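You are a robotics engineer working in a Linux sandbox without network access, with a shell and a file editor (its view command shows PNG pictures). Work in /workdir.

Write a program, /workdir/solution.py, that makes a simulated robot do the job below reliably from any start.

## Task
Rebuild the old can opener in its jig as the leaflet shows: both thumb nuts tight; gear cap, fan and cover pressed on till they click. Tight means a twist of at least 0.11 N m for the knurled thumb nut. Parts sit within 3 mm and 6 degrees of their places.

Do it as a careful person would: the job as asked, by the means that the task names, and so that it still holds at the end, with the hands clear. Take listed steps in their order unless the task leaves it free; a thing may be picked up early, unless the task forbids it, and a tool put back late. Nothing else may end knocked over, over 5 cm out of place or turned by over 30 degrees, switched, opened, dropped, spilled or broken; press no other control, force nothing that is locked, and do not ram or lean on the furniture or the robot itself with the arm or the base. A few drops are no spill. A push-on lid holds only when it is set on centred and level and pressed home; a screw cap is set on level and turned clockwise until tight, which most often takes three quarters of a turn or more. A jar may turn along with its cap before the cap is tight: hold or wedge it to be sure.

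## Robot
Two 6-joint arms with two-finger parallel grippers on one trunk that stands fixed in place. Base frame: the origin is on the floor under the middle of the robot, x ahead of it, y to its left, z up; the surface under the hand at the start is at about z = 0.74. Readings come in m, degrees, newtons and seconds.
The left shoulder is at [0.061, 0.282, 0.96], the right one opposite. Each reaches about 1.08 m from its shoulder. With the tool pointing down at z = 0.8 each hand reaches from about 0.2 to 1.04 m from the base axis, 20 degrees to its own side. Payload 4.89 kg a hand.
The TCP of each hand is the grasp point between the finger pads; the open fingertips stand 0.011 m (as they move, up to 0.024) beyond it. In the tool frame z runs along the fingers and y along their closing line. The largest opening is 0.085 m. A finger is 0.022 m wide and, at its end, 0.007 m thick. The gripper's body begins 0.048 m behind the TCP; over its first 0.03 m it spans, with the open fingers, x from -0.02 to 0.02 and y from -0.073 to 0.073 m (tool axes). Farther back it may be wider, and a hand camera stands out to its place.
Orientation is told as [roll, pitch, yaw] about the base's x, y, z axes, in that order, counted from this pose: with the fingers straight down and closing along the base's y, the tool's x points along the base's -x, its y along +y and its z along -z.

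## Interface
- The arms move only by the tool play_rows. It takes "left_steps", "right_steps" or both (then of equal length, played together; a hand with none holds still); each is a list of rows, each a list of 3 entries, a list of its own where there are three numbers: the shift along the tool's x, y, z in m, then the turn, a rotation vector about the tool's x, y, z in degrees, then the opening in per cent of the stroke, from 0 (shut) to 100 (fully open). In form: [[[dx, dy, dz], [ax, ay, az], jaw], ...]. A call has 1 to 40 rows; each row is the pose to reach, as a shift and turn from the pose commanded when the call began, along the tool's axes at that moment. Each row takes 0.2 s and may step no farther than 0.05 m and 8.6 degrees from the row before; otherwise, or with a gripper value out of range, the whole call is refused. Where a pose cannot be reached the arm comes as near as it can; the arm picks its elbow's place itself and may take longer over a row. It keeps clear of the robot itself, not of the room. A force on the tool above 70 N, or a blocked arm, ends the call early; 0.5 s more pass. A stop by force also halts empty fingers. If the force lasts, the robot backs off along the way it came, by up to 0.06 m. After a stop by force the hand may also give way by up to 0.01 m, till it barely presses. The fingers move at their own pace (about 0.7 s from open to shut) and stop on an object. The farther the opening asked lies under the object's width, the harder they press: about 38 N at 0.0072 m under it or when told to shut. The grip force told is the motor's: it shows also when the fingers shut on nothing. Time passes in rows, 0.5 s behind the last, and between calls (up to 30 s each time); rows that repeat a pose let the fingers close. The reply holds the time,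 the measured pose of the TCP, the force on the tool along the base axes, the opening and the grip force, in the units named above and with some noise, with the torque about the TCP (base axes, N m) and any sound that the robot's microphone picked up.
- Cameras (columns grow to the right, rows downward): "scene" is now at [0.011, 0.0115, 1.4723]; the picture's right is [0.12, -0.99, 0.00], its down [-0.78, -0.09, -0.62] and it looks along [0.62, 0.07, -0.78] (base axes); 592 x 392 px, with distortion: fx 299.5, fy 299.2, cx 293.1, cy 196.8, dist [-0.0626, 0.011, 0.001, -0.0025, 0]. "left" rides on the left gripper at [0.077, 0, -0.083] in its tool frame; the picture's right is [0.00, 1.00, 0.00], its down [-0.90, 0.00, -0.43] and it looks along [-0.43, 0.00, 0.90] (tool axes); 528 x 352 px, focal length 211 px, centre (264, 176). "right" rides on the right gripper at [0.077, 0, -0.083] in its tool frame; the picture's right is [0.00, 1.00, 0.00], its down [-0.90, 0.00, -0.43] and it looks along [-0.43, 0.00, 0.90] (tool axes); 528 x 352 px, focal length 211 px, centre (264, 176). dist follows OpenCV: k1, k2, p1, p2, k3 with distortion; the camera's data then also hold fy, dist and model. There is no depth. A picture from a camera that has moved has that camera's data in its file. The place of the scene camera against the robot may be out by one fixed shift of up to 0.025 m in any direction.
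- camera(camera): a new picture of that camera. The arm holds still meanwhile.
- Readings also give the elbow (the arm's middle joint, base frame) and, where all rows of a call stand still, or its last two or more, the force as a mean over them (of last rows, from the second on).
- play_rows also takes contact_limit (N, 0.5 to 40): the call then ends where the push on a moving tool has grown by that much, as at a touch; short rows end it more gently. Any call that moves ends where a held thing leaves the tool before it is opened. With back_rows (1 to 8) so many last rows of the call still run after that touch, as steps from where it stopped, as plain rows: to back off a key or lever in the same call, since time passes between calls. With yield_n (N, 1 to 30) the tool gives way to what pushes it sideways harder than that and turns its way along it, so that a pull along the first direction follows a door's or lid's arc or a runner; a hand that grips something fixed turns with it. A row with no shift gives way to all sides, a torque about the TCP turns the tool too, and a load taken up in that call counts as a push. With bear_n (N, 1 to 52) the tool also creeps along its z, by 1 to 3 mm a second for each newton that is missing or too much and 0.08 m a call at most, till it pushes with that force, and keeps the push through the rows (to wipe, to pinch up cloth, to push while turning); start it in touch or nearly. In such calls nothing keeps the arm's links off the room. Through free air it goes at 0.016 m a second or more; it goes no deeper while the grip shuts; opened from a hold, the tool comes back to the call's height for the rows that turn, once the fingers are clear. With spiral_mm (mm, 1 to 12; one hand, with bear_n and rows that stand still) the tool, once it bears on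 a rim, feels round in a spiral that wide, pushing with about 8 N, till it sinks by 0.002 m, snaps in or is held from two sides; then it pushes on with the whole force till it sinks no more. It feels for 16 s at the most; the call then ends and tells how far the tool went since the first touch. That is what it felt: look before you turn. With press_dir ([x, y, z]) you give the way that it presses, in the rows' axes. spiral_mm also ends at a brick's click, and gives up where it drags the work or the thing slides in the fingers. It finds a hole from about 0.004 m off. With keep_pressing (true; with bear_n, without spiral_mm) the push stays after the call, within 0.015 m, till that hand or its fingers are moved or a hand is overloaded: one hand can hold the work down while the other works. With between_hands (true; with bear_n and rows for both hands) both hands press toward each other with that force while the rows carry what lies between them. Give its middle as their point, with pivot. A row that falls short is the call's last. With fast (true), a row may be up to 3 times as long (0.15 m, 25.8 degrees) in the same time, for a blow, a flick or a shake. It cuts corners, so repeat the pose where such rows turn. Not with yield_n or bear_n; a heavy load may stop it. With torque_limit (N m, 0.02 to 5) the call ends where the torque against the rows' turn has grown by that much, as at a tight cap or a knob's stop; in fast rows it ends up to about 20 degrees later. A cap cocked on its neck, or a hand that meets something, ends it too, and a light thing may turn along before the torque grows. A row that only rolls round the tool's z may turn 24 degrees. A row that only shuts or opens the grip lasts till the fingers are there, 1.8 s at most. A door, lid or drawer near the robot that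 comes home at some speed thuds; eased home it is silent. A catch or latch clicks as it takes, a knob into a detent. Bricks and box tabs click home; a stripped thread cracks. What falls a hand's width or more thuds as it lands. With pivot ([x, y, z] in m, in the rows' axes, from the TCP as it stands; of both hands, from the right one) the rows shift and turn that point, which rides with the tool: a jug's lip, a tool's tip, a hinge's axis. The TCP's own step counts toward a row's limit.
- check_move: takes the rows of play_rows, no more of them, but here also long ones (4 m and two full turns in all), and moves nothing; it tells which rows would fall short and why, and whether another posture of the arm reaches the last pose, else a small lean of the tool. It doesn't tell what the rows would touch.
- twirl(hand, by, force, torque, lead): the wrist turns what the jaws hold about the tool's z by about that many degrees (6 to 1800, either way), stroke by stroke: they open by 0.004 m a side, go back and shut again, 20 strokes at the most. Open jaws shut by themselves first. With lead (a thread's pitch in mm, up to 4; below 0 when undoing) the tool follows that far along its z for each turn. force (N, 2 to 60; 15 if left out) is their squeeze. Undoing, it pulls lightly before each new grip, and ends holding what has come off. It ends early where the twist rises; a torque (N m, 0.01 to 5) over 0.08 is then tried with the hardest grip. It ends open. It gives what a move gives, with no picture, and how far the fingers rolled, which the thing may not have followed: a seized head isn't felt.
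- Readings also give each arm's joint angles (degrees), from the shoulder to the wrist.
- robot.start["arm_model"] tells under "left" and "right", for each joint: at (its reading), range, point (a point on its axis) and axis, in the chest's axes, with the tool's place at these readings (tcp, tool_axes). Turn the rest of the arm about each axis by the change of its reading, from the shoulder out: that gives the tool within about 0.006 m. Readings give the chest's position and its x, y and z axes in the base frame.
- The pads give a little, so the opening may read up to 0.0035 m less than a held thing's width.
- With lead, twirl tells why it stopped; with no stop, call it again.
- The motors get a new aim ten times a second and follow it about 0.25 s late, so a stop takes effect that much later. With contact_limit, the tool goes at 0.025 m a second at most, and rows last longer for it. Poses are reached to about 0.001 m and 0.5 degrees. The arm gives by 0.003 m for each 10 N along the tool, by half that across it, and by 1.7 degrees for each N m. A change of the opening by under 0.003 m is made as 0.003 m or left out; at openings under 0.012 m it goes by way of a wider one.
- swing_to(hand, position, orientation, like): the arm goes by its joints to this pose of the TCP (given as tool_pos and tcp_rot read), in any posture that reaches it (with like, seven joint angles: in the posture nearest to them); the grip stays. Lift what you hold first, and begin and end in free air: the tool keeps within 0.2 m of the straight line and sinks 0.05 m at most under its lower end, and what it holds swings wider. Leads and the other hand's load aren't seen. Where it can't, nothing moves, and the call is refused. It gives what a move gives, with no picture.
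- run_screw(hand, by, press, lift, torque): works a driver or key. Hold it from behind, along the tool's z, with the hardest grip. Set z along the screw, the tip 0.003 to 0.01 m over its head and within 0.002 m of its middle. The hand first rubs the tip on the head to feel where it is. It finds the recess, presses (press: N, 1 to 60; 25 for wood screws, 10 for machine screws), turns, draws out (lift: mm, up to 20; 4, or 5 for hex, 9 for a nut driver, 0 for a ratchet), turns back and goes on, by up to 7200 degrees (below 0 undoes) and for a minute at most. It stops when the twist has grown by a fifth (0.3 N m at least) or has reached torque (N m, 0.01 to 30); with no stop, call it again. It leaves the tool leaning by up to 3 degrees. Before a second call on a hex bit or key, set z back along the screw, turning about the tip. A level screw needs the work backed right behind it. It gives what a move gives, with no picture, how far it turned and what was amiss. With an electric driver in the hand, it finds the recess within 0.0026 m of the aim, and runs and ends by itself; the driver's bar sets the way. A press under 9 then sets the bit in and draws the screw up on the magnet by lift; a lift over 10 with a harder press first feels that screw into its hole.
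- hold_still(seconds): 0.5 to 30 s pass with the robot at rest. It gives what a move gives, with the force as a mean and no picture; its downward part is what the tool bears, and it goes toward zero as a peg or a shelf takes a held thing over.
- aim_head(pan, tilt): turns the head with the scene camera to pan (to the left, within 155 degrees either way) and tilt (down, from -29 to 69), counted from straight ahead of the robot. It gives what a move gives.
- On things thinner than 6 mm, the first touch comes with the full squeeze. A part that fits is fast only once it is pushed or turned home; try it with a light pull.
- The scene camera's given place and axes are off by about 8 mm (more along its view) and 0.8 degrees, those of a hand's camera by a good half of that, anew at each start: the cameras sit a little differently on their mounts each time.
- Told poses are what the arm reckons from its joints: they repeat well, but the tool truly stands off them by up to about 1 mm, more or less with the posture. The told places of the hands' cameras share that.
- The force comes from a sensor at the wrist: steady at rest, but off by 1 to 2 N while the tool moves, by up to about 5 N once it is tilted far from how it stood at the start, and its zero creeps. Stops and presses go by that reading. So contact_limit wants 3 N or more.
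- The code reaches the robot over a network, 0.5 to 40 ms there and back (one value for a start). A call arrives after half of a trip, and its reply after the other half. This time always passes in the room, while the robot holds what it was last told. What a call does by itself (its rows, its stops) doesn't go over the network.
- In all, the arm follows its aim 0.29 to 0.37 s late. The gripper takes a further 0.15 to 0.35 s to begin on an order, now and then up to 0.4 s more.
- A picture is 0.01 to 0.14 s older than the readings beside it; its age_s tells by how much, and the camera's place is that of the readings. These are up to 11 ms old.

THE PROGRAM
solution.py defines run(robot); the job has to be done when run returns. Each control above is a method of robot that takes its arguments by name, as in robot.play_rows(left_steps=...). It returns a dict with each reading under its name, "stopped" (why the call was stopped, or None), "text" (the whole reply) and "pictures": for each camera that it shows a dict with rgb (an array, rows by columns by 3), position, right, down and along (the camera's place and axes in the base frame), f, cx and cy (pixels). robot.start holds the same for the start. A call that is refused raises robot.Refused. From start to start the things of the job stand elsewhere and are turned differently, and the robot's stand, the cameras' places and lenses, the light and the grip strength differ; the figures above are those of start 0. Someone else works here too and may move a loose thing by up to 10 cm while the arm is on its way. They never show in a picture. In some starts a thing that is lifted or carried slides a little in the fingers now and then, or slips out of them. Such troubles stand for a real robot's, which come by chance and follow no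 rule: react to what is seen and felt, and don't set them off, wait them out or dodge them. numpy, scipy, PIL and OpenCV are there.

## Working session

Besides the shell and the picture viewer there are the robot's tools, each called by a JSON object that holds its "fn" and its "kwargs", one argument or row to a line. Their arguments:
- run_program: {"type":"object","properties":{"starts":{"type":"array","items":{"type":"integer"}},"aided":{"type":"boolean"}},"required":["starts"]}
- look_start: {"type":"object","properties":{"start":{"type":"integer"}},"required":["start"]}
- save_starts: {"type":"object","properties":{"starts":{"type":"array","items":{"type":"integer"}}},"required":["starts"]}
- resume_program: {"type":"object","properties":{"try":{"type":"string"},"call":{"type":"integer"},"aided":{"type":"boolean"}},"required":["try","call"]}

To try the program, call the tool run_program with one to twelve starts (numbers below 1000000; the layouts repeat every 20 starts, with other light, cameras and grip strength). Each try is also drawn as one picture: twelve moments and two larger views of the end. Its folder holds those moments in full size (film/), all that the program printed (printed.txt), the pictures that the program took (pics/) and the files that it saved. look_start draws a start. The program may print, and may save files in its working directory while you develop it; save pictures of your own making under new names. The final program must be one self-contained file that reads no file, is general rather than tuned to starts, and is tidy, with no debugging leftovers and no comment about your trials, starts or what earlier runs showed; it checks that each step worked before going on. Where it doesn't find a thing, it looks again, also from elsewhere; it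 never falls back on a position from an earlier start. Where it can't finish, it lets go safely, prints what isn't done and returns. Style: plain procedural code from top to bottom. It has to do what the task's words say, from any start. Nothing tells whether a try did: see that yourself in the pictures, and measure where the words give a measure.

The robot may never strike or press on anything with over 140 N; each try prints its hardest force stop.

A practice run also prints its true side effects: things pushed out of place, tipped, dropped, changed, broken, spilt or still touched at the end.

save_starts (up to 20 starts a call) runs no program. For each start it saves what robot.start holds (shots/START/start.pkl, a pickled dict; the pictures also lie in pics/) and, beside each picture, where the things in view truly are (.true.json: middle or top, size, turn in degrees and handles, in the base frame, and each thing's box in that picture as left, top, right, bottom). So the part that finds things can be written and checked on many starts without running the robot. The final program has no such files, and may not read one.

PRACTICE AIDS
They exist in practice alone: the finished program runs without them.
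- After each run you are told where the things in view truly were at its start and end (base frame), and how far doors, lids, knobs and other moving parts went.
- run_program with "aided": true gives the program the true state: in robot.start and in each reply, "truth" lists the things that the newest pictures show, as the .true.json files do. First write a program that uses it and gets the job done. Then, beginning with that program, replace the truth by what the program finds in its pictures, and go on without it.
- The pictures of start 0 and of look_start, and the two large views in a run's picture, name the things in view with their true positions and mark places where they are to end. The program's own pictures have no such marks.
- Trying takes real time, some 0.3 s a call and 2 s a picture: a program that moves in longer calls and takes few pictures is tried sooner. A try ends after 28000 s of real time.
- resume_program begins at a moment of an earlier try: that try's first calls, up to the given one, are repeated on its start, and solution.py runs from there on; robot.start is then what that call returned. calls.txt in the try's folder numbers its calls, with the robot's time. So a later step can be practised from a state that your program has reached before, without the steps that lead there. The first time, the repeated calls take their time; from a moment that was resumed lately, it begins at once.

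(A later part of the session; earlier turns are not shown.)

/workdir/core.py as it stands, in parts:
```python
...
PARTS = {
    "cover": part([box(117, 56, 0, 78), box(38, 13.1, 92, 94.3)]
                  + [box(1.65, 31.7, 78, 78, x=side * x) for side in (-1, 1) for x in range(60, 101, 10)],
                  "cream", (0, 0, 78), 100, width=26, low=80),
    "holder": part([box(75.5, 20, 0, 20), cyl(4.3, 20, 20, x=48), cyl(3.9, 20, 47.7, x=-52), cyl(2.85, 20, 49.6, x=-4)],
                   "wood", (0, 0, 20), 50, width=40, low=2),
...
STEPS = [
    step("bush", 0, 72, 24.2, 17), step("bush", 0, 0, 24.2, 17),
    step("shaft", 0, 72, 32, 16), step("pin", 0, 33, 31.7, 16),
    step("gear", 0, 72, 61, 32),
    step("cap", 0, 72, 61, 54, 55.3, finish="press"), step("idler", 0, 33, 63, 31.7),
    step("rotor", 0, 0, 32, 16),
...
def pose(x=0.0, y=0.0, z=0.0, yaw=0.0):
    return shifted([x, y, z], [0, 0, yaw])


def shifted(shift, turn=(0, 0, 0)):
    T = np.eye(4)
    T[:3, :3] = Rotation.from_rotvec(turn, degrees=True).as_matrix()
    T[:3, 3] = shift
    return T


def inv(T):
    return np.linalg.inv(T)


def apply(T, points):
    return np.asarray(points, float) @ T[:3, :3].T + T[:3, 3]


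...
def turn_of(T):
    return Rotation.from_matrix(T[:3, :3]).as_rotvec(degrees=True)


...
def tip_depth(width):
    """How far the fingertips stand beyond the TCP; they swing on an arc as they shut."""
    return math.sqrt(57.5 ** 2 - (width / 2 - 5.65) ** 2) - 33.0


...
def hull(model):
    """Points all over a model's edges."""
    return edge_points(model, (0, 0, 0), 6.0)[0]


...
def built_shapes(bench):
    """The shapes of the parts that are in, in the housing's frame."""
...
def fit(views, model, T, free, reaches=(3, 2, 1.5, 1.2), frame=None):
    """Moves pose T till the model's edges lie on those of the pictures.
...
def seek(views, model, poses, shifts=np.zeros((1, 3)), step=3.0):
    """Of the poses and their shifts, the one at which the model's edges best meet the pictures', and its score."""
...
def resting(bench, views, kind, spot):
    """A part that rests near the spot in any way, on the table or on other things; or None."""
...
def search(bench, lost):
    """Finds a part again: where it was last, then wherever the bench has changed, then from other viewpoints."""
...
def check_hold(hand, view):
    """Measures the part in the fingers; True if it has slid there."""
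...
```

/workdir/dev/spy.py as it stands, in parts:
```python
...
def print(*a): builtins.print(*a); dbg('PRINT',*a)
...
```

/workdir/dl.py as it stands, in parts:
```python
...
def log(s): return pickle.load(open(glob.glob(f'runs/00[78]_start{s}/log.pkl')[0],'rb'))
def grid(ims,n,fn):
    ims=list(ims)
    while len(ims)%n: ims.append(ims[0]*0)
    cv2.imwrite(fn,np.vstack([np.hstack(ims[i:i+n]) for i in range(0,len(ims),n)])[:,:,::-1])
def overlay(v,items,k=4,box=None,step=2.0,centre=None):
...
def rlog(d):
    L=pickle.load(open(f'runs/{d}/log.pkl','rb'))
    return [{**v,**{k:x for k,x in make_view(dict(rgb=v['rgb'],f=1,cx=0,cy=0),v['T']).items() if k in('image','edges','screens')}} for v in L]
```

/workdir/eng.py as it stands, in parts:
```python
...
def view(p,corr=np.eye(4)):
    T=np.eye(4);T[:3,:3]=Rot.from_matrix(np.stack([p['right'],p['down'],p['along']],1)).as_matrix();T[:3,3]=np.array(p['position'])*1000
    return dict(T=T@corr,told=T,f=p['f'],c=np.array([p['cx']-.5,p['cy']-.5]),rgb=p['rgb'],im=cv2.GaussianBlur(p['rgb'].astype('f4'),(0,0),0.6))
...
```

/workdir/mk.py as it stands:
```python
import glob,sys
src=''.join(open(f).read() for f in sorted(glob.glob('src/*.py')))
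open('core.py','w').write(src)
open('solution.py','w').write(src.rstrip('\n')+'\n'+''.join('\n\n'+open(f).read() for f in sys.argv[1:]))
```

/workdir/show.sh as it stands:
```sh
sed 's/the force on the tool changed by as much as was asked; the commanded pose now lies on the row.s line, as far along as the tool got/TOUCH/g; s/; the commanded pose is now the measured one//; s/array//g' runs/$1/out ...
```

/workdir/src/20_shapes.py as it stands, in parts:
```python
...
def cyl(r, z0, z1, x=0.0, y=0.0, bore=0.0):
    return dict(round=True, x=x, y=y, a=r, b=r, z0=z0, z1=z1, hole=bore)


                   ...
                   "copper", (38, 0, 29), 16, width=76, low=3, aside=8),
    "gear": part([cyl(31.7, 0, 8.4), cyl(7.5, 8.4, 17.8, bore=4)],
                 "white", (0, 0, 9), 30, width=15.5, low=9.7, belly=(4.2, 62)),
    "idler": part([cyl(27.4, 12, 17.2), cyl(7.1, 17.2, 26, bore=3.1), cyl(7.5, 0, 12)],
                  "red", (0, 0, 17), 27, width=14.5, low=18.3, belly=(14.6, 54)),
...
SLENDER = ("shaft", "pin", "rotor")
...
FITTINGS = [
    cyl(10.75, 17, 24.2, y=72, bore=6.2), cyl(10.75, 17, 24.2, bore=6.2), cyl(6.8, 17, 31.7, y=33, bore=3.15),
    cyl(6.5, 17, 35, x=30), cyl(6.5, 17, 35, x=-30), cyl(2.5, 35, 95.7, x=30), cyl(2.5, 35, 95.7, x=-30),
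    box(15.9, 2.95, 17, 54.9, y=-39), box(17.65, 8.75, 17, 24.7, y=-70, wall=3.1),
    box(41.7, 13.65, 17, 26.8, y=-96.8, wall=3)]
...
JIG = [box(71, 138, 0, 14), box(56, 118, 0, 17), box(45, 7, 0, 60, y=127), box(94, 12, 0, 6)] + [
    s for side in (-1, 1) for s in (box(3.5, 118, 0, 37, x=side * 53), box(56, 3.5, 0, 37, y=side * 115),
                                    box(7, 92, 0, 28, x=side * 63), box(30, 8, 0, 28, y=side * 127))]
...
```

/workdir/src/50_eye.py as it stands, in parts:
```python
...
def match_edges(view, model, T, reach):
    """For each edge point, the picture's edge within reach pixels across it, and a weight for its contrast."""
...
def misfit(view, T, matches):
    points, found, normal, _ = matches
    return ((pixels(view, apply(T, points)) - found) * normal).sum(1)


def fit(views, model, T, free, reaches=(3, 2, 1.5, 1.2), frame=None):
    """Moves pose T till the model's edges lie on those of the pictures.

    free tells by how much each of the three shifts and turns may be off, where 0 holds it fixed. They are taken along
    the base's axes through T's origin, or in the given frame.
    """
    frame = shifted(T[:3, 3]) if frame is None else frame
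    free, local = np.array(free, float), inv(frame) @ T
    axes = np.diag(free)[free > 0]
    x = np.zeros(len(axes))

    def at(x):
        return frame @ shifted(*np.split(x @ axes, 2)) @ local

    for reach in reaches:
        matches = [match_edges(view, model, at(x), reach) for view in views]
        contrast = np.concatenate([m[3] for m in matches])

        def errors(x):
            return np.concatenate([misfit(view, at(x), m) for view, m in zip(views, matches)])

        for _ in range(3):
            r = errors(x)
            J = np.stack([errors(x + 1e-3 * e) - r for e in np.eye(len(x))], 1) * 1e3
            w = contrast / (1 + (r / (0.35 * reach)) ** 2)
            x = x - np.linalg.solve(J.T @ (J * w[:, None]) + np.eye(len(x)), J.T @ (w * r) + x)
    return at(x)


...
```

View /workdir/runs/019_start1/film.png

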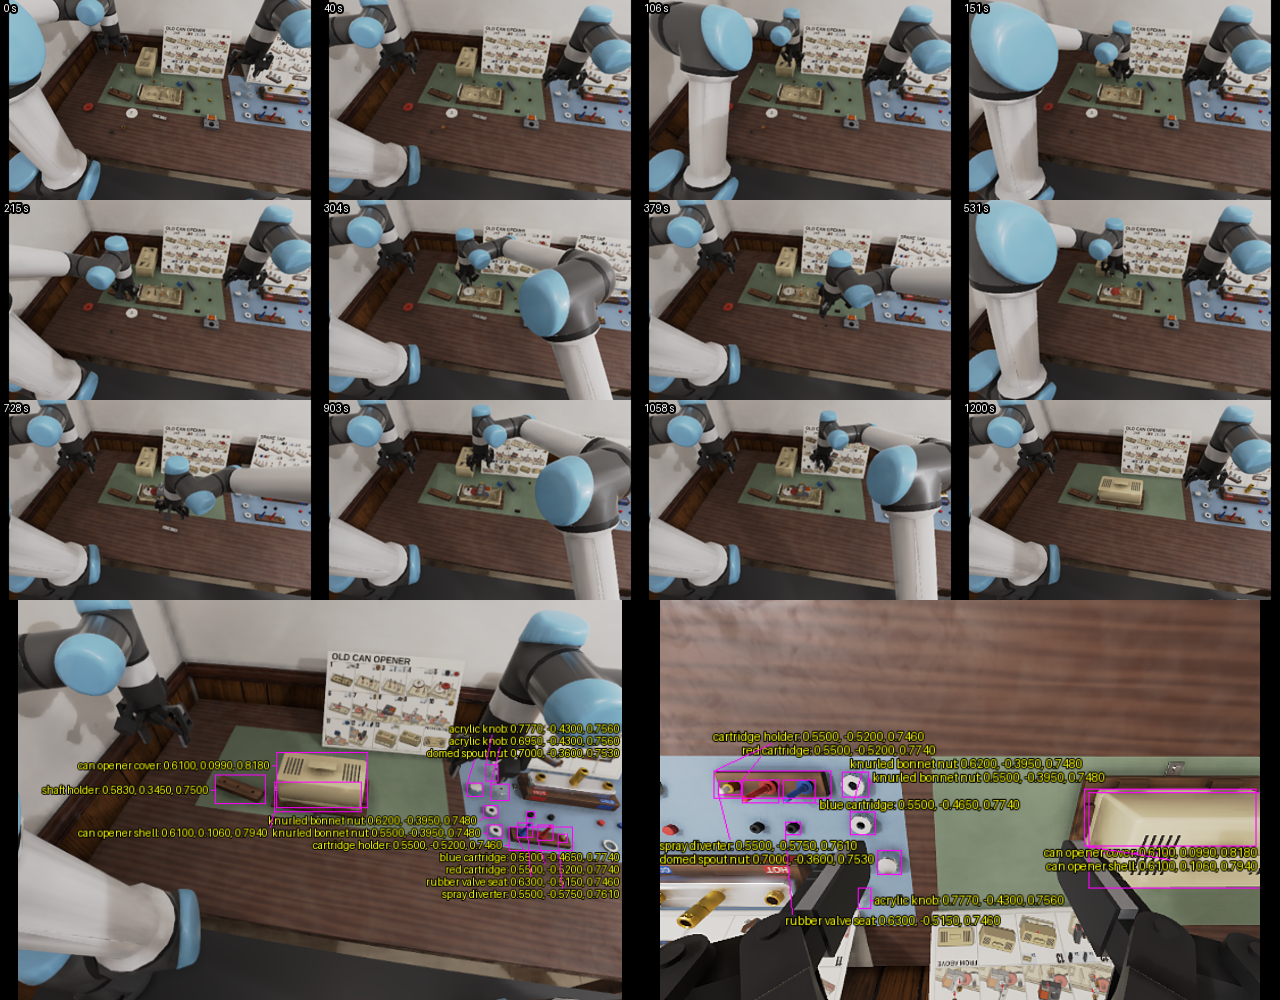

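```bash
cd /workdir; sh show.sh 019_start13 200 | grep -v "===\|is_home True" | sed 's/cpu[0-9]*$//' ; sh show.sh 019_start7 200 | sed -n 20,45p
```

```text
#25 t31 calibrate [610.41  50.2  740.  ] yaw -0.07 res 0.30 g0.66 
#50 t68 calibrate [609.86  50.17 740.  ] yaw -0.01 res 0.20 g0.70 
#50 t68 take_stock unsure []  
#56 t108 pick bush left at [ 14.86 358.14   0.  ] yaw 50 lean 0 w 17.6 held [-0.35  0.   32.7 ] p0.83 p0.82 
#61 t119 insert foot [ 0.12 72.13 17.1 ] w 17.6 H [609.97  49.98] 0.0 c0.59 c0.59 m0.77 s17.1 
#71 t135 pick bush left at [ 98.53 368.94   0.  ] yaw 0 lean 0 w 17.6 held [-0.09  0.   32.5 ] p0.82 p0.81 
#76 t146 insert foot [-0.13 -0.04 17.  ] w 17.6 H [609.89  50.49] 0.0 c0.39 c0.33 m0.76 s17.0 
#86 t163 pick shaft left at [  1.47 294.66   4.  ] yaw 2 lean -0 w 8.0 held [ 0.13  0.   48.1 ] p0.71 p0.67 
#90 t173 insert foot [ 0.19 71.44 15.9 ] w 8.0 H [609.69  50.36] -0.1 c0.31 c0.46 m0.77 s15.9 
#100 t189 pick pin left at [  3.14 247.55   4.  ] yaw 2 lean 0 w 6.1 held [ 0.16  0.   48.  ] p0.66 p0.67 
#104 t199 insert foot [ 0.36 32.82 15.9 ] w 6.1 H [610.02  50.08] 0.1 c0.67 c0.68 m0.79 s15.9 
#114 t215 pick gear left at [ 83.25 208.26   0.  ] yaw -0 lean -0 w 15.7 held [ 0.22  0.   34.7 ] p0.84 p0.69 
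#118 t225 insert foot [ 0.65 71.52 31.9 ] w 15.7 H [609.83  50.36] 0.1 c0.50 c0.51 m0.78 s31.9 
#128 t240 pick cap left at [-62.26 201.17   0.  ] yaw 0 lean 0 w 16.0 held [ 0.08  0.   26.7 ] p0.70 p0.72 
#132 t249 insert foot [ 0.53 71.57 55.3 ] w 16.0 H [609.71  50.42] 0.1 c0.72 c0.53 m0.75 s55.3 
#133 t250 HEARD snap
#133 t250 press foot [ 0.83 71.47 54.  ] F [-0.8  0.2 11. ]  
#143 t266 pick idler left at [-124.01  354.84    0.  ] yaw 0 lean 0 w 14.4 held [ 0.19  0.   43.  ] p0.87 p0.74 
#147 t278 insert foot [ 0.39 32.47 31.5 ] w 14.4 H [609.94  50.28] -0.0 c0.71 c0.70 m0.80 s31.5 
#157 t293 pick rotor left at [-90.74 114.9    0.  ] yaw 0 lean -0 w 8.0 held [ 0.28  0.   85.1 ] p0.75 p0.71 
#158 t295 STOP play stopped in row 8 (left hand): the held thing left the tool
#158 t295 insert TROUBLE the rotor slipped out of the fingers 
#158 t295 PRINT Starting over, as the rotor slipped out of the fingers.
#164 t307 inspect rotor spot [-91.06 114.71  55.  ] -> [-82.7   91.03  10.41] axis [-0.28  0.96  0.06]  
#164 t307 search True  
#170 t334 pick rotor left at [-82.64  91.12  10.41] yaw 106 lean 55 w 25.6 held [24.28  0.   61.12] p0.66 p0.69 
#174 t348 put_down [-148.68  199.68    0.74] up 1.00 s0.7 
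#181 t363 inspect rotor spot [-148.53  199.68   55.74] -> None  
#203 t416 inspect rotor spot [-66. 186.  22.] -> [-115.35  194.37   12.9 ] axis [ 0.98 -0.18  0.  ]  
#203 t416 search True  
#209 t442 pick rotor left at [-114.89  194.85   12.9 ] yaw -11 lean -0 w 25.9 held [48.39 -0.   20.32] p0.63 p0.60 
#215 t456 put_down [-207.25  199.76   12.63] up 0.01 s12.6 
#222 t471 inspect rotor spot [-152.25  199.68   12.92] -> [-206.98  195.89   12.9 ] axis [ 1.    0.01 -0.  ]  
#222 t471 search True  
#228 t499 pick rotor left at [-206.64  195.72   12.9 ] yaw 0 lean 55 w 25.6 held [27.88  0.   60.03] p0.75 p0.74 
#233 t513 put_down [-148.45  199.93    0.37] up 1.00 s0.4 
#240 t528 inspect rotor spot [-148.64  200.01   55.37] -> [-147.9   199.75    0.  ] axis [0. 0. 1.]  
#240 t528 search True  
#246 t556 pick rotor left at [-147.94  200.05   -0.  ] yaw 0 lean -0 w 8.0 held [ 1.02  0.   84.7 ] p0.73 p0.67 
#251 t567 insert foot [ 0.31 -0.4  15.9 ] w 8.0 H [609.84  50.01] -0.1 c0.49 c0.49 m0.78 s15.9 
#262 t586 pick spacer right at [-236.77 -354.92    0.  ] yaw -0 lean 0 w 11.5 held [ 0.01  0.   34.8 ] p0.78 p0.81 
#267 t600 insert foot [30.76  0.53 40.3 ] w 11.5 H [610.59  50.23] -0.2 c0.78 c0.73 m0.76 s40.3 
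#277 t616 pick spacer right at [ 128.72 -165.22    0.  ] yaw 0 lean 0 w 11.5 held [-0.56  0.   35.3 ] p0.77 p0.78 
#282 t630 insert foot [-29.92  -0.24  40.7 ] w 11.5 H [610.46  50.25] -0.2 c0.80 c0.77 m0.76 s40.7 
#292 t645 pick stator right at [-179.82  -14.2     0.  ] yaw -31 lean -0 w 76.2 held [ 8.46 -0.   17.56] p0.81 p0.83 
#298 t660 insert foot [ 0.36 -0.22 53.9 ] w 76.2 H [609.95  49.94] -0.1 c0.73 c0.73 m0.76 s95.2 s53.9 
#308 t673 pick bridge right at [  67.58 -271.91    0.  ] yaw -77 lean -0 w 76.2 held [ 0.21 -0.   16.3 ] p0.91 p0.91 
#309 t675 STOP play stopped in row 8 (right hand): the held thing left the tool
#309 t675 insert TROUBLE the bridge slipped out of the fingers 
#309 t675 PRINT Starting over, as the bridge slipped out of the fingers.
#315 t686 inspect bridge spot [  67.05 -271.89    8.  ] -> [  66.01 -271.99    0.  ] axis [ 0. -0.  1.]  
#315 t686 search True  
#321 t701 pick bridge right at [  65.88 -272.28    0.  ] yaw -77 lean 0 w 76.2 held [-0.   0.  16.4] p0.90 p0.91 
#325 t715 insert foot [ 0.34  0.25 73.9 ] w 76.2 H [610.22  50.23] -0.1 c0.85 c0.86 m0.74 s73.9 
#335 t731 pick nut right at [ -82.55 -348.      0.  ] yaw -0 lean 0 w 17.6 held [-0.48  0.   27.2 ] p0.82 p0.79 
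#339 t742 insert foot [30.38  0.14 85.2 ] w 17.3 H [610.34  50.13] -0.2 c0.75 c0.76 m0.80 s85.2 
#380 t862 screw True m0.80 r-0.010 r-0.020 r0.010 r-0.010 r0.010 r0.000 r0.010 r-0.030 r-0.010 r0.000 r0.010 r0.010 r-0.020 r-0.020 r-0.010 r-0.030 r-0.020 r0.000 r-0.010 r0.070 r0.040 s0.070 s0.050 s
#389 t877 pick nut right at [  14.89 -437.92    0.  ] yaw 50 lean 0 w 17.9 held [ 0.22  0.   27.2 ] p0.84 p0.80 
#393 t888 insert foot [-29.63   0.36  86.9 ] w 17.9 H [610.04  50.25] -0.4 c0.75 c0.71 m0.78 s86.9 
#436 t1062 screw True m0.77 r0.040 r0.010 r-0.010 r0.010 r-0.010 r-0.020 r-0.030 r0.010 r-0.030 r-0.020 r-0.030 r-0.030 r-0.030 r-0.040 r-0.040 r-0.030 r-0.030 r-0.050 r-0.040 r0.020 r-0.030 r0.020 r0
#445 t1077 pick fan right at [ 132.2  -103.27    0.  ] yaw -0 lean 0 w 36.8 held [ 0.13  0.   24.4 ] p0.82 p0.80 
#450 t1087 insert foot [ 0.72 -0.29 92.3 ] w 36.8 H [610.37  50.63] -0.3 c0.70 c0.67 m0.80 s92.3 
#452 t1090 HEARD snap
#452 t1090 press foot [ 1.12  0.07 91.1 ] F [-0.7 -0.5 15.5]  
#462 t1106 pick switch right at [ 185.23 -226.7     0.  ] yaw 44 lean -24 w 28.2 held [ 1.15  0.   42.46] p0.78 p0.70 
#467 t1120 put_down [-143.86 -199.99    0.17] up 1.00 s0.2 
#474 t1134 inspect switch spot [-143.89 -199.94   16.17] -> [-144.37 -199.35    0.  ] axis [-0. -0.  1.]  
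#474 t1134 search True  
#480 t1145 pick switch right at [-143.92 -199.05   -0.  ] yaw 3 lean 0 w 28.2 held [ 7.34 -0.   36.  ] p0.65 p0.73 
#484 t1157 insert foot [ -0.06 -70.05  16.1 ] w 28.2 H [610.36  50.5 ] -0.4 c0.65 c0.47 m0.67 s16.1 
#495 t1176 pick weight left at [119.78 112.74  -0.  ] yaw -5 lean -0 w 76.2 held [-0.05  0.   35.  ] p0.83 p0.79 
#502 t1191 STOP play stopped in row 3 (left hand): it sank and bears again, or is held from two sides
#502 t1191 insert foot [  0.46 -96.99  16.2 ] w 76.2 H [609.7   50.54] -0.4 c0.86 c0.72 m0.81 s25.3 s25.4 SPIRAL 
#514 t1212 pick cover left at [243.43 252.98   0.  ] yaw 69 lean -0 w 25.6 held [  0.07   0.   104.1 ] m0.79 p0.95 p0.93 
#518 t1226 insert foot [-0.43  0.19 31.3 ] w 25.6 H [609.88  51.09] -0.2 c0.90 c0.88 s31.3 
#521 t1231 HEARD snap
#521 t1231 press foot [-0.25  0.07 29.9 ] F [-2.4 -0.1 21.1]  
#526 t1241 PRINT The can opener is rebuilt.
#110 t208 === step 4 gear
#116 t218 pick gear left at [154.69  92.55   0.  ] yaw 0 lean -12 w 16.0 held [ 2.46  0.   35.78] p0.82 p0.72 cpu0
#121 t231 put_down [-155.67  239.47    0.29] up 1.00 s0.3 cpu1
#128 t246 inspect gear spot [-155.67  239.5     9.29] -> [-155.4   239.55   17.8 ] axis [ 0.  0. -1.]  cpu3
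#128 t246 search True  cpu3
#139 t263 pick TROUBLE the fingers missed the gear p0.81 p0.59 p0.54 p0.56
#139 t263 PRINT Starting over, as the fingers missed the gear.
#146 t278 inspect gear spot [-169.16  242.95    8.8 ] -> [-154.21  242.18   17.8 ] axis [ 0.  0. -1.]  cpu3
#146 t278 search True  cpu3
#157 t295 pick TROUBLE the fingers missed the gear p0.79 p0.49 p0.55 p0.56
#157 t295 PRINT Starting over, as the fingers missed the gear.
#164 t310 inspect gear spot [-168.09  246.58    8.8 ] -> [-153.42  244.36   17.8 ] axis [ 0.  0. -1.]  cpu3
#164 t310 search True  cpu3
#175 t327 pick TROUBLE the fingers missed the gear p0.79 p0.45 p0.53 p0.55
#175 t327 PRINT Starting over, as the fingers missed the gear.
#182 t342 inspect gear spot [-165.66  247.41    8.8 ] -> [-152.04  247.58   17.8 ] axis [ 0.  0. -1.]  cpu3
#182 t342 search True  cpu3
#193 t358 pick TROUBLE the fingers missed the gear p0.79 p0.49 p0.51 p0.50
#193 t358 PRINT Starting over, as the fingers missed the gear.
#200 t373 inspect gear spot [-166.16  251.27    8.8 ] -> [-150.93  250.41   17.8 ] axis [ 0. -0. -1.]  cpu3
#200 t373 search True  cpu3
#209 t389 pick TROUBLE the fingers missed the gear p0.78 p0.47 p0.49
#209 t389 PRINT Starting over, as the fingers missed the gear.
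#216 t403 inspect gear spot [-162.78  252.66    8.8 ] -> [-150.41  253.17   17.8 ] axis [ 0.  0. -1.]  cpu3
#216 t403 search True  cpu3
#227 t420 pick TROUBLE the fingers missed the gear p0.78 p0.49 p0.47 p0.51
```

```bash
cd /workdir; sh show.sh 019_start2 400 | grep  "insert\|screw\|inspect rotor\|search\|press\|STOP" | sed 's/cpu[0-9]*$//' | grep -v "cap slid"; grep screw runs/019_start1/out.txt runs/019_start13/out.txt | sed 's/.*\(.\{120\}\)$/\1/'
```

```text
#61 t119 insert foot [ 0.34 72.29 17.01] w 17.5 H [660.12 100.03] 0.2 c0.42 c0.53 m0.79 s17.0 
#75 t143 insert foot [ 0.44 -0.3  16.8 ] w 17.5 H [660.03 100.18] 0.1 c0.32 c0.20 m0.75 s16.8 
#89 t170 insert foot [-0.05 71.88 15.7 ] w 8.0 H [660.3 100.3] -0.0 c0.34 c0.38 m0.78 s15.7 
#103 t197 insert foot [ 0.45 32.82 16.2 ] w 6.1 H [660.35  99.96] 0.1 c0.65 c0.65 m0.75 s16.2 
#118 t224 insert foot [-0.52 72.33 32.1 ] w 16.0 H [660.4  100.11] 0.1 c0.58 c0.58 m0.78 s32.1 
#142 t272 search True  
#161 t314 search True  
#181 t357 search True  
#202 t400 search True  
#214 t423 insert foot [-0.17 71.79 55.6 ] w 16.0 H [660.34 100.11] 0.1 c0.67 c0.48 m0.75 s55.6 
#216 t426 press foot [ 0.77 71.83 54.  ] F [-1.1 -0.1 15.5]  
#231 t456 insert foot [-0.63 32.58 31.5 ] w 14.8 H [660.07  99.94] 0.1 c0.73 c0.73 m0.78 s31.5 
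#245 t483 insert foot [ 1.21 -0.24 15.9 ] w 8.0 H [660.08  99.99] 0.1 c0.55 c0.54 m0.75 s15.9 
#260 t515 insert foot [30.69 -0.48 40.5 ] w 12.2 H [659.75  99.42] 0.0 c0.77 c0.70 m0.78 s40.5 
#274 t543 insert foot [-29.56   0.31  41.61] w 11.8 H [659.59  99.41] 0.0 c0.78 c0.69 m0.77 s41.6 
#292 t576 insert foot [ 0.05  0.22 53.56] w 76.0 H [659.25  99.3 ] 0.1 c0.63 c0.63 m0.92 s94.6 s53.6 
#306 t607 insert foot [-0.22  0.22 73.6 ] w 76.0 H [659.38  98.72] -0.2 c0.86 c0.86 m0.75 s73.6 
#320 t632 insert foot [30.32  0.12 86.5 ] w 17.1 H [659.46  98.55] -0.1 c0.67 c0.70 m0.80 s86.5 
#350 t739 screw True m0.81 r0.000 r0.000 r-0.010 r-0.030 r0.000 r0.000 r-0.010 r0.010 r0.030 r0.020 r-0.020 r-0.020 r-0.010 r-0.010 r-0.010 r0.000 r0.040 r-0.010 r-0.010 r0.080 r0.000 s0.070 s0.120 s0.140 s0.180 
#366 t767 insert foot [-29.62  -0.44  86.7 ] w 17.1 H [659.61  98.51] -0.4 c0.61 c0.71 m0.78 s86.7 
#395 t872 screw True m0.76 r0.020 r0.010 r0.010 r0.020 r0.020 r0.020 r0.030 r0.010 r0.010 r0.020 r0.010 r0.010 r0.010 r-0.020 r0.020 r-0.020 r-0.020 r-0.030 r-0.020 r0.080 r0.000 s0.030 s0.100 s0.200 
#408 t897 insert foot [ 0.58  0.2  92.3 ] w 36.1 H [659.07  98.22] -0.2 c0.69 c0.70 m0.81 s92.3 
#411 t903 press foot [ 1.25  0.09 90.9 ] F [-0.4 -0.2 22.7]  
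#428 t932 STOP play stopped in row 3 (right hand): it sank and bears again, or is held from two sides
#428 t932 insert foot [  0.27 -69.54  15.93] w 28.1 H [658.92  98.  ] -0.2 c0.67 c0.61 m0.89 s23.0 s23.3 SPIRAL 
#444 t962 STOP play stopped in row 3 (right hand): it sank and bears again, or is held from two sides
#444 t962 insert foot [ -0.21 -97.55  15.61] w 76.0 H [659.21  98.2 ] -0.2 c0.81 c0.74 m0.78 s24.9 s24.9 SPIRAL 
#462 t1003 insert foot [-0.55 -0.31 31.1 ] w 25.5 H [659.61  98.89] -0.2 c0.93 c0.92 s31.1 
#466 t1010 press foot [ 0.48  0.09 29.7 ] F [-5.6  2.8 27.3]  
010 r-0.020 r-0.030 r-0.030 r-0.010 r-0.030 r-0.030 r-0.020 r0.000 r0.030 r0.030 r0.080 r0.000 s0.080 s0.130 s0.180 cpu1
070 r0.030 s0.070 s0.080 s0.090 s0.140 s0.160 s0.190 s0.180 s0.110 s0.070 s0.100 s0.180 s0.130 s0.110 s0.070 s0.080 cpu1
070 r0.040 s0.070 s0.050 s0.120 s0.150 s0.200 s0.140 s0.140 s0.080 s0.070 s0.180 s0.190 s0.110 s0.090 s0.060 s0.160 cpu1
020 r0.030 r0.010 r0.010 r0.050 r0.050 r0.040 r0.040 r0.030 r0.050 r0.050 r0.050 r0.100 r0.010 s0.070 s0.170 s0.180 cpu1
```

```bash
cd /workdir; cat >> dl.py <<'EOF'
def spylog(d):
    L=rlog(d)
    for v in L: v['screens']=[]
    return L
def state(d,n):
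    b=pickle.load(open(f'runs/{d}/state_{n}.pkl','rb')); b['done']=STEPS[:len(b['done'])]; return b
EOF
cat > t4.py <<'EOF'
from dl import *
ims=[]
for d in ('019_start1','019_start13'):
    L=spylog(d)
    for v in [v for v in L if v['tag']=='insert' and v['load']['kind'] in('cap','shaft','bush')][1:4]:
        ld=v['load']; T=v['tool']@ld['held']; hand=dict(load=dict(ld,held=ld['held'].copy())); r=check_hold(hand,v)
        c=apply(T,PARTS[ld['kind']]['mark'])
        ims+=[overlay(v,[],6,(320,320),centre=c),overlay(v,[(ld['model'],v['tool']@hand['load']['held'])],6,(320,320),centre=c)]
        print(ld['kind'],r,(inv(ld['held'])@hand['load']['held'])[:3,3],turn_of(inv(ld['held'])@hand['load']['held']))
grid(ims,4,'v/a.png')
EOF
python3 t4.py
```

```text
bush False [0.02 0.   0.  ] [0. 0. 0.]
shaft False [-0.01 -0.    0.  ] [0. 0. 0.]
cap True [-0.62 -0.    3.03] [ -0.   -21.32  -0.  ]
bush False [-0.09  0.    0.  ] [0. 0. 0.]
shaft False [0.1 0.  0. ] [0. 0. 0.]
cap False [0.09 0.   0.  ] [0. 0. 0.]
```

View /workdir/v/a.png

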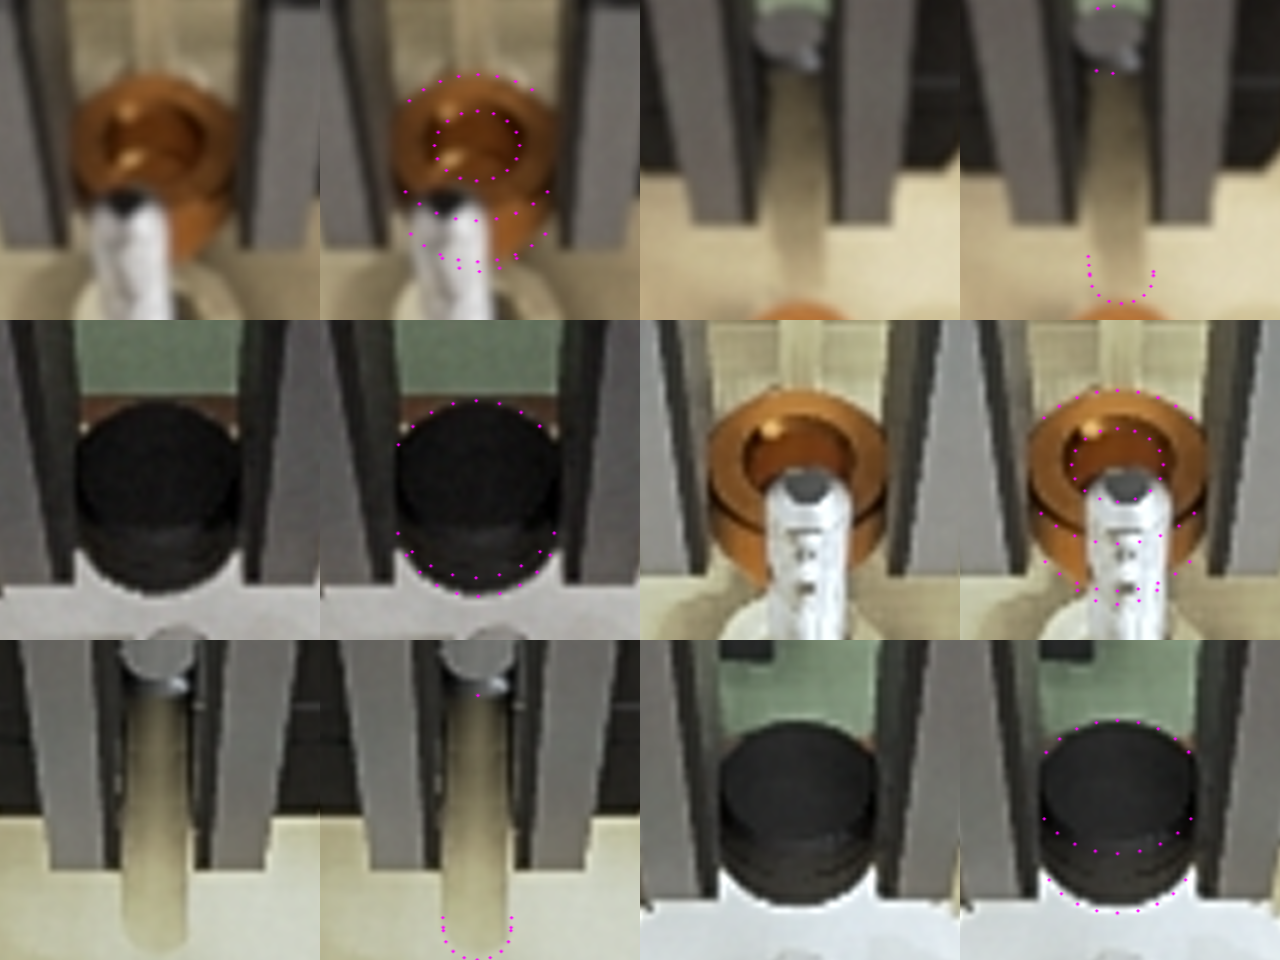

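```bash
cd /workdir; cat >> dl.py <<'EOF'
NAMES={'bronze bush':'bush','thick drive shaft':'shaft','thin idler pin':'pin','large drive gear':'gear','red idler gear':'idler','motor rotor':'rotor','brass spacer':'spacer','motor stator':'stator','bearing bridge':'bridge','micro switch block':'switch','iron foot weight':'weight','gear retaining cap':'cap','knurled thumb nut':'nut','blue cooling fan':'fan','can opener cover':'cover'}
def centre_of(kind):
    p=hull(PARTS[kind]['model']); return (p.min(0)+p.max(0))/2
def true_near(v,kind,P):
    ts=[t for t in v['truth'] or [] if NAMES.get(t['name'])==kind]
    return min(ts,key=lambda t:np.linalg.norm(np.array(t['centre'])*1000-P)) if ts else None
EOF
cat > t5.py <<'EOF'
from dl import *
for d in sys.argv[1:]:
    L=pickle.load(open(f'runs/{d}/log.pkl','rb')); out=[]
    for v in [v for v in L if v['tag']=='insert']:
        ld=v['load']; T=v['tool']@ld['held']; c=apply(T,centre_of(ld['kind'])); t=true_near(v,ld['kind'],c)
        if t:
            e=(np.array(t['centre'])*1000-c)@v['tool'][:3,:3]
            out.append(f"{ld['kind']}#{v['n']}({e[0]:.1f},{e[1]:.1f},{e[2]:.1f}|{t['tilt']:.0f})")
        else: out.append(ld['kind']+'?')
    print(d,' '.join(out))
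EOF
python3 t5.py 019_start1 019_start2 019_start13 019_start7
cat > t6.py <<'EOF'
from dl import *
L=spylog('019_start7'); V=[v for v in L if v['tag']=='inspect'][:3]; b=state('019_start7',110)
t=true_near(V[0],'gear',np.zeros(3)); print(t); c=np.array(t['centre'])*1000
b['things']=[t for t in b['things'] if t['kind']!='gear']
th=resting(b,V,'gear',c); T0=fit(V,PARTS['gear']['model'],pose(*c[:2],740),(2,2,0,0,0,0)); m=PARTS['gear']['model']
print(th['T'],seek(V,m,[th['T']],step=2.0)[1],T0[:3,3],seek(V,m,[T0],step=2.0)[1])
grid([overlay(v,[(m,T)],4,(420,420),centre=c) for T in (th['T'],T0) for v in V],3,'v/a.png')
EOF
python3 t6.py
```

```text
019_start1 bush#58(-0.0,0.2,0.2|0) bush#72(-0.1,-0.1,-0.4|1) shaft#86(-0.7,0.3,-0.8|0) pin#104(0.4,0.2,-0.4|1) gear#118(-0.5,-0.1,0.2|0) cap#134(0.0,0.4,-0.7|0) cap#156(-0.4,0.1,0.1|0) cap#178(-0.7,0.4,0.2|0) cap#199(-0.7,0.4,0.2|1) cap#221(-0.0,0.4,-0.2|0) cap#242(-0.2,-0.4,-0.5|1) idler#259(0.1,0.1,0.4|0) rotor#273(0.3,-0.5,0.5|0) spacer#290(-1.0,-0.3,0.4|1) spacer#304(-0.4,0.3,-0.6|1) stator#319(0.4,0.6,-0.5|1) bridge#369(0.4,-0.5,-0.5|0) nut#383(-0.2,-0.2,-0.3|0) nut#428(0.4,-0.3,-0.2|1) fan#484(-0.0,-0.5,0.3|0) switch#501(1.2,0.6,0.3|0) weight#517(0.9,-1.5,0.3|1) cover#537(-0.3,1.0,-0.6|0)
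019_start2 bush#58(0.2,0.1,0.3|1) bush#73(0.0,0.1,-0.2|1) shaft#87(0.5,-0.1,-0.2|0) pin#101(0.0,-0.2,0.2|0) gear#115(-0.1,0.1,-0.6|0) cap#130(0.6,-0.1,-0.7|0) cap#150(0.8,0.1,-0.0|0) cap#169(1.1,-0.2,-0.5|1) cap#189(1.0,0.1,-0.0|0) cap#210(0.5,-0.4,0.5|1) idler#228(0.2,0.1,0.4|1) rotor#243(-0.1,0.0,0.1|0) spacer#258(0.2,-0.1,-0.7|1) spacer#272(0.1,0.6,0.2|1) stator#286(0.6,-0.2,-0.5|0) bridge#304(-0.5,0.1,-0.1|0) nut#318(-0.3,0.5,-0.4|1) nut#361(0.2,0.4,-0.1|1) fan? switch#423(-0.4,-0.4,0.0|0) weight#440(0.5,0.0,-0.6|0) cover?
019_start13 bush#58(0.1,0.2,0.0|1) bush#73(-0.2,-1.0,0.3|0) shaft#88(-0.2,-0.1,-0.0|0) pin#102(0.8,0.2,0.0|0) gear#116(-0.5,0.1,-0.5|1) cap#130(0.3,-0.3,-0.7|1) idler#145(-0.1,-0.2,-0.0|0) rotor#248(-0.2,-0.3,-0.3|0) spacer#264(1.2,-0.0,-0.1|0) spacer#279(0.9,-0.6,-0.4|0) stator#294(-0.4,-0.5,0.7|0) bridge#323(-0.2,0.9,-0.2|0) nut#337(1.0,-0.6,-1.7|1) nut#391(0.7,-0.2,-0.0|1) fan? switch#482(0.6,-0.4,0.3|0) weight#497(1.1,0.5,0.0|1) cover?
019_start7 bush#58(-0.2,-0.3,0.1|1) bush#75(-0.5,0.5,-0.1|1) shaft#90(-0.6,-0.3,-0.4|1) pin#104(-0.6,0.3,-0.9|0)
{'name': 'large drive gear', 'centre': [0.605, 0.239, 0.749], 'size': [0.061, 0.061, 0.018], 'yaw': -95.0, 'tilt': 0, 'foot_top_z': [0.74, 0.758]}
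[[ -0.94  -0.34   0.   604.61]
 [ -0.34   0.94   0.   238.87]
 [ -0.     0.    -1.   757.8 ]
 [  0.     0.     0.     1.  ]] 0.8490833425321738 [604.68 238.85 740.  ] 0.8205990428428259
```

View /workdir/v/a.png

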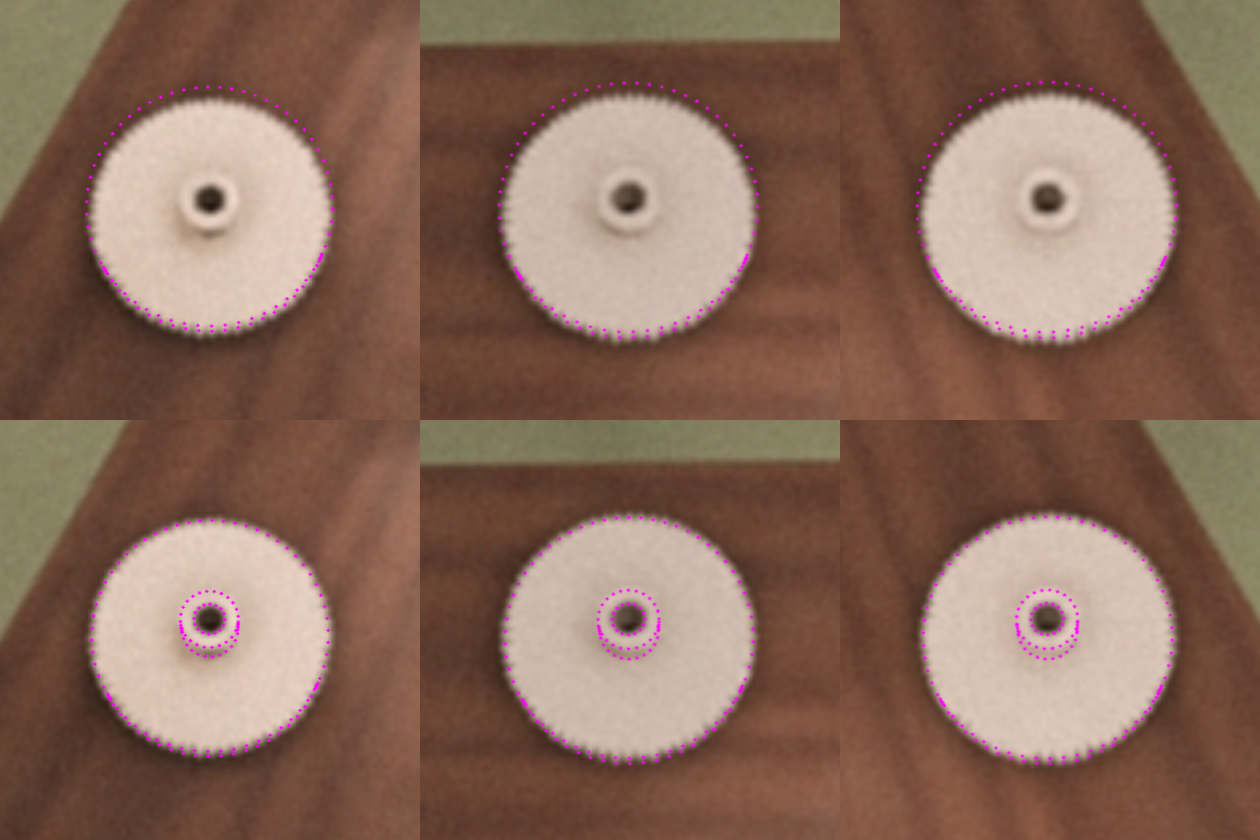

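```bash
cd /workdir; python3 - <<'EOF'
import re
def sub(f,a,b):
    s=open(f).read(); assert s.count(a)==1,(f,a,s.count(a)); open(f,'w').write(s.replace(a,b))
sub('src/50_eye.py','''def fit(views, model, T, free''','''def closeness(views, model, T):
    """For each of the model's edge points in sight, from 0 to 1, how truly it lies on an edge of the picture."""
    matches = [match_edges(view, model, T, 1.5) for view in views]
    return np.concatenate([np.sqrt(m[3]) * np.exp(-misfit(view, T, m) ** 2) for view, m in zip(views, matches)])


def fit(views, model, T, free''')
sub('src/20_shapes.py','cyl(31.7, 0, 8.4), cyl(7.5','cyl(31.7, 0, 8.4, bore=4), cyl(7.5')
sub('src/20_shapes.py','cyl(7.5, 0, 12)]','cyl(7.5, 0, 12, bore=3.1)]')
EOF
cat > edit.py <<'EOF'
def sub(f,a,b):
    f='/workdir/src/'+f; s=open(f).read(); assert s.count(a)==1,(f,a,s.count(a)); open(f,'w').write(s.replace(a,b))
def func(f,name,new):
    import re
    f='/workdir/src/'+f; s=open(f).read(); m=re.search(r'^def %s\(.*?(?=^def |^# ---|\Z)'%name,s,re.S|re.M); assert m,name
    open(f,'w').write(s[:m.start()]+(new.strip('\n')+'\n\n\n' if new else '')+s[m.end():])
EOF
python3 mk.py; cat > t7.py <<'EOF'
from dl import *
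def chk(view,kind,model,held,width):
    frame=view['tool']; square=not PARTS[kind]['round']
    steady = fit([view], model, frame @ held, (0.7, square, 0, 0, 0, square), frame=frame)
    pads = shifted([0, 0, tip_depth(width) - 5]); turns=range(-21,22,3) if PARTS[kind]['size']>10 or kind in SLENDER or kind=='spacer' else [0]
    poses = [frame @ pads @ shifted([0, 0, 0], [0, turn, 0]) @ inv(pads) @ held for turn in turns]
    shifts = np.array([(0, 0, z) for z in np.arange(0, 12.1, .5)]) @ frame[:3, :3].T
    slid = fit([view], model, seek([view], model, poses, shifts)[0], (.5, square, 2, 0, 2*(len(turns)>1), square), (2, 1.2), frame @ pads)
    a,b=closeness([view],model,steady),closeness([view],model,slid)
    return a.mean(),b.mean(),inv(frame)@slid
R={}
for d in ('019_start1','019_start2','019_start13','019_start7'):
    for v in [v for v in spylog(d) if v['tag']=='insert']:
        ld=v['load']; k=ld['kind']; v['screens']=[dict(T=v['H'],model=JIG+FITTINGS+built_shapes(dict(done=STEPS[:v['step']])))]*(k!='cover')
        pads = shifted([0, 0, tip_depth(ld['width']) - 5]); row=[]
        for dz,rot in ((0,0),(3,0),(6,0),(2,8)):
            if rot and not(PARTS[k]['size']>10 or k in SLENDER or k=='spacer'): row.append((np.nan,)*4); continue
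            h=inv(shifted([0,0,dz])@pads@shifted([0,0,0],[0,rot,0])@inv(pads))@ld['held']
            a,b,s=chk(v,k,ld['model'],h,ld['width']); e=s[:3,3]-ld['held'][:3,3]; row.append((a,b-a,e[0],e[2]))
        R.setdefault(k,[]).append(row)
for k,r in R.items():
    r=np.array(r); print(f"{k:7s} steady {r[:,0,0].min():.2f}-{r[:,0,0].max():.2f} gain0 max {r[:,0,1].max():.2f} |"," | ".join(f"gain {r[:,j,1].min():.2f}-{r[:,j,1].max():.2f} ex {abs(r[:,j,2]).max():.1f} ez {abs(r[:,j,3]).max():.1f}" for j in (1,2,3)))
EOF
python3 t7.py
```

```text
bush    steady 0.41-0.74 gain0 max 0.01 | gain -0.14-0.20 ex 0.1 ez 6.3 | gain 0.17-0.42 ex 0.1 ez 6.0 | gain nan-nan ex nan ez nan
shaft   steady 0.30-0.50 gain0 max 0.23 | gain 0.08-0.40 ex 10.0 ez 6.9 | gain 0.23-0.41 ex 5.0 ez 5.7 | gain 0.01-0.42 ex 4.0 ez 2.4
pin     steady 0.38-0.89 gain0 max 0.49 | gain -0.04-0.04 ex 1.1 ez 4.2 | gain 0.35-0.62 ex 3.2 ez 7.4 | gain 0.32-0.67 ex 0.3 ez 2.9
gear    steady 0.39-0.63 gain0 max 0.03 | gain 0.07-0.09 ex 1.4 ez 0.9 | gain 0.13-0.19 ex 1.2 ez 0.8 | gain -0.07-0.08 ex 2.3 ez 0.8
cap     steady 0.38-0.60 gain0 max 0.07 | gain -0.03-0.11 ex 0.3 ez 1.1 | gain 0.25-0.53 ex 0.3 ez 1.1 | gain nan-nan ex nan ez nan
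idler   steady 0.44-0.64 gain0 max 0.02 | gain 0.10-0.21 ex 1.1 ez 0.7 | gain 0.20-0.36 ex 0.9 ez 0.8 | gain 0.01-0.10 ex 0.7 ez 0.6
rotor   steady 0.46-0.63 gain0 max 0.05 | gain -0.02-0.09 ex 0.8 ez 0.8 | gain 0.08-0.23 ex 1.3 ez 1.1 | gain 0.25-0.42 ex 1.1 ez 2.2
spacer  steady 0.51-0.65 gain0 max -0.03 | gain -0.05-0.05 ex 1.3 ez 1.5 | gain 0.24-0.46 ex 0.8 ez 1.3 | gain -0.03-0.15 ex 1.0 ez 1.6
stator  steady 0.51-0.68 gain0 max 0.07 | gain 0.28-0.35 ex 0.7 ez 1.0 | gain 0.34-0.54 ex 0.7 ez 1.0 | gain 0.26-0.36 ex 0.7 ez 0.6
bridge  steady 0.79-0.82 gain0 max 0.05 | gain 0.17-0.31 ex 0.3 ez 1.0 | gain 0.35-0.64 ex 0.3 ez 1.0 | gain 0.24-0.28 ex 0.3 ez 0.9
nut     steady 0.53-0.66 gain0 max 0.01 | gain -0.01-0.10 ex 0.1 ez 1.9 | gain 0.29-0.37 ex 0.1 ez 1.9 | gain nan-nan ex nan ez nan
fan     steady 0.55-0.57 gain0 max 0.04 | gain 0.16-0.17 ex 0.1 ez 0.7 | gain 0.20-0.27 ex 0.1 ez 0.9 | gain -0.01-0.09 ex 0.2 ez 0.8
switch  steady 0.46-0.58 gain0 max 0.09 | gain 0.16-0.37 ex 2.3 ez 0.8 | gain 0.25-0.63 ex 1.9 ez 1.9 | gain 0.06-0.26 ex 2.4 ez 0.7
weight  steady 0.37-0.59 gain0 max 0.20 | gain -0.03-0.43 ex 0.7 ez 1.4 | gain 0.35-0.58 ex 0.7 ez 1.4 | gain 0.39-0.50 ex 1.0 ez 1.2
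cover   steady 0.58-0.62 gain0 max 0.17 | gain 0.12-0.25 ex 0.4 ez 1.2 | gain 0.16-0.50 ex 3.9 ez 2.6 | gain 0.17-0.36 ex 1.7 ez 0.5
```

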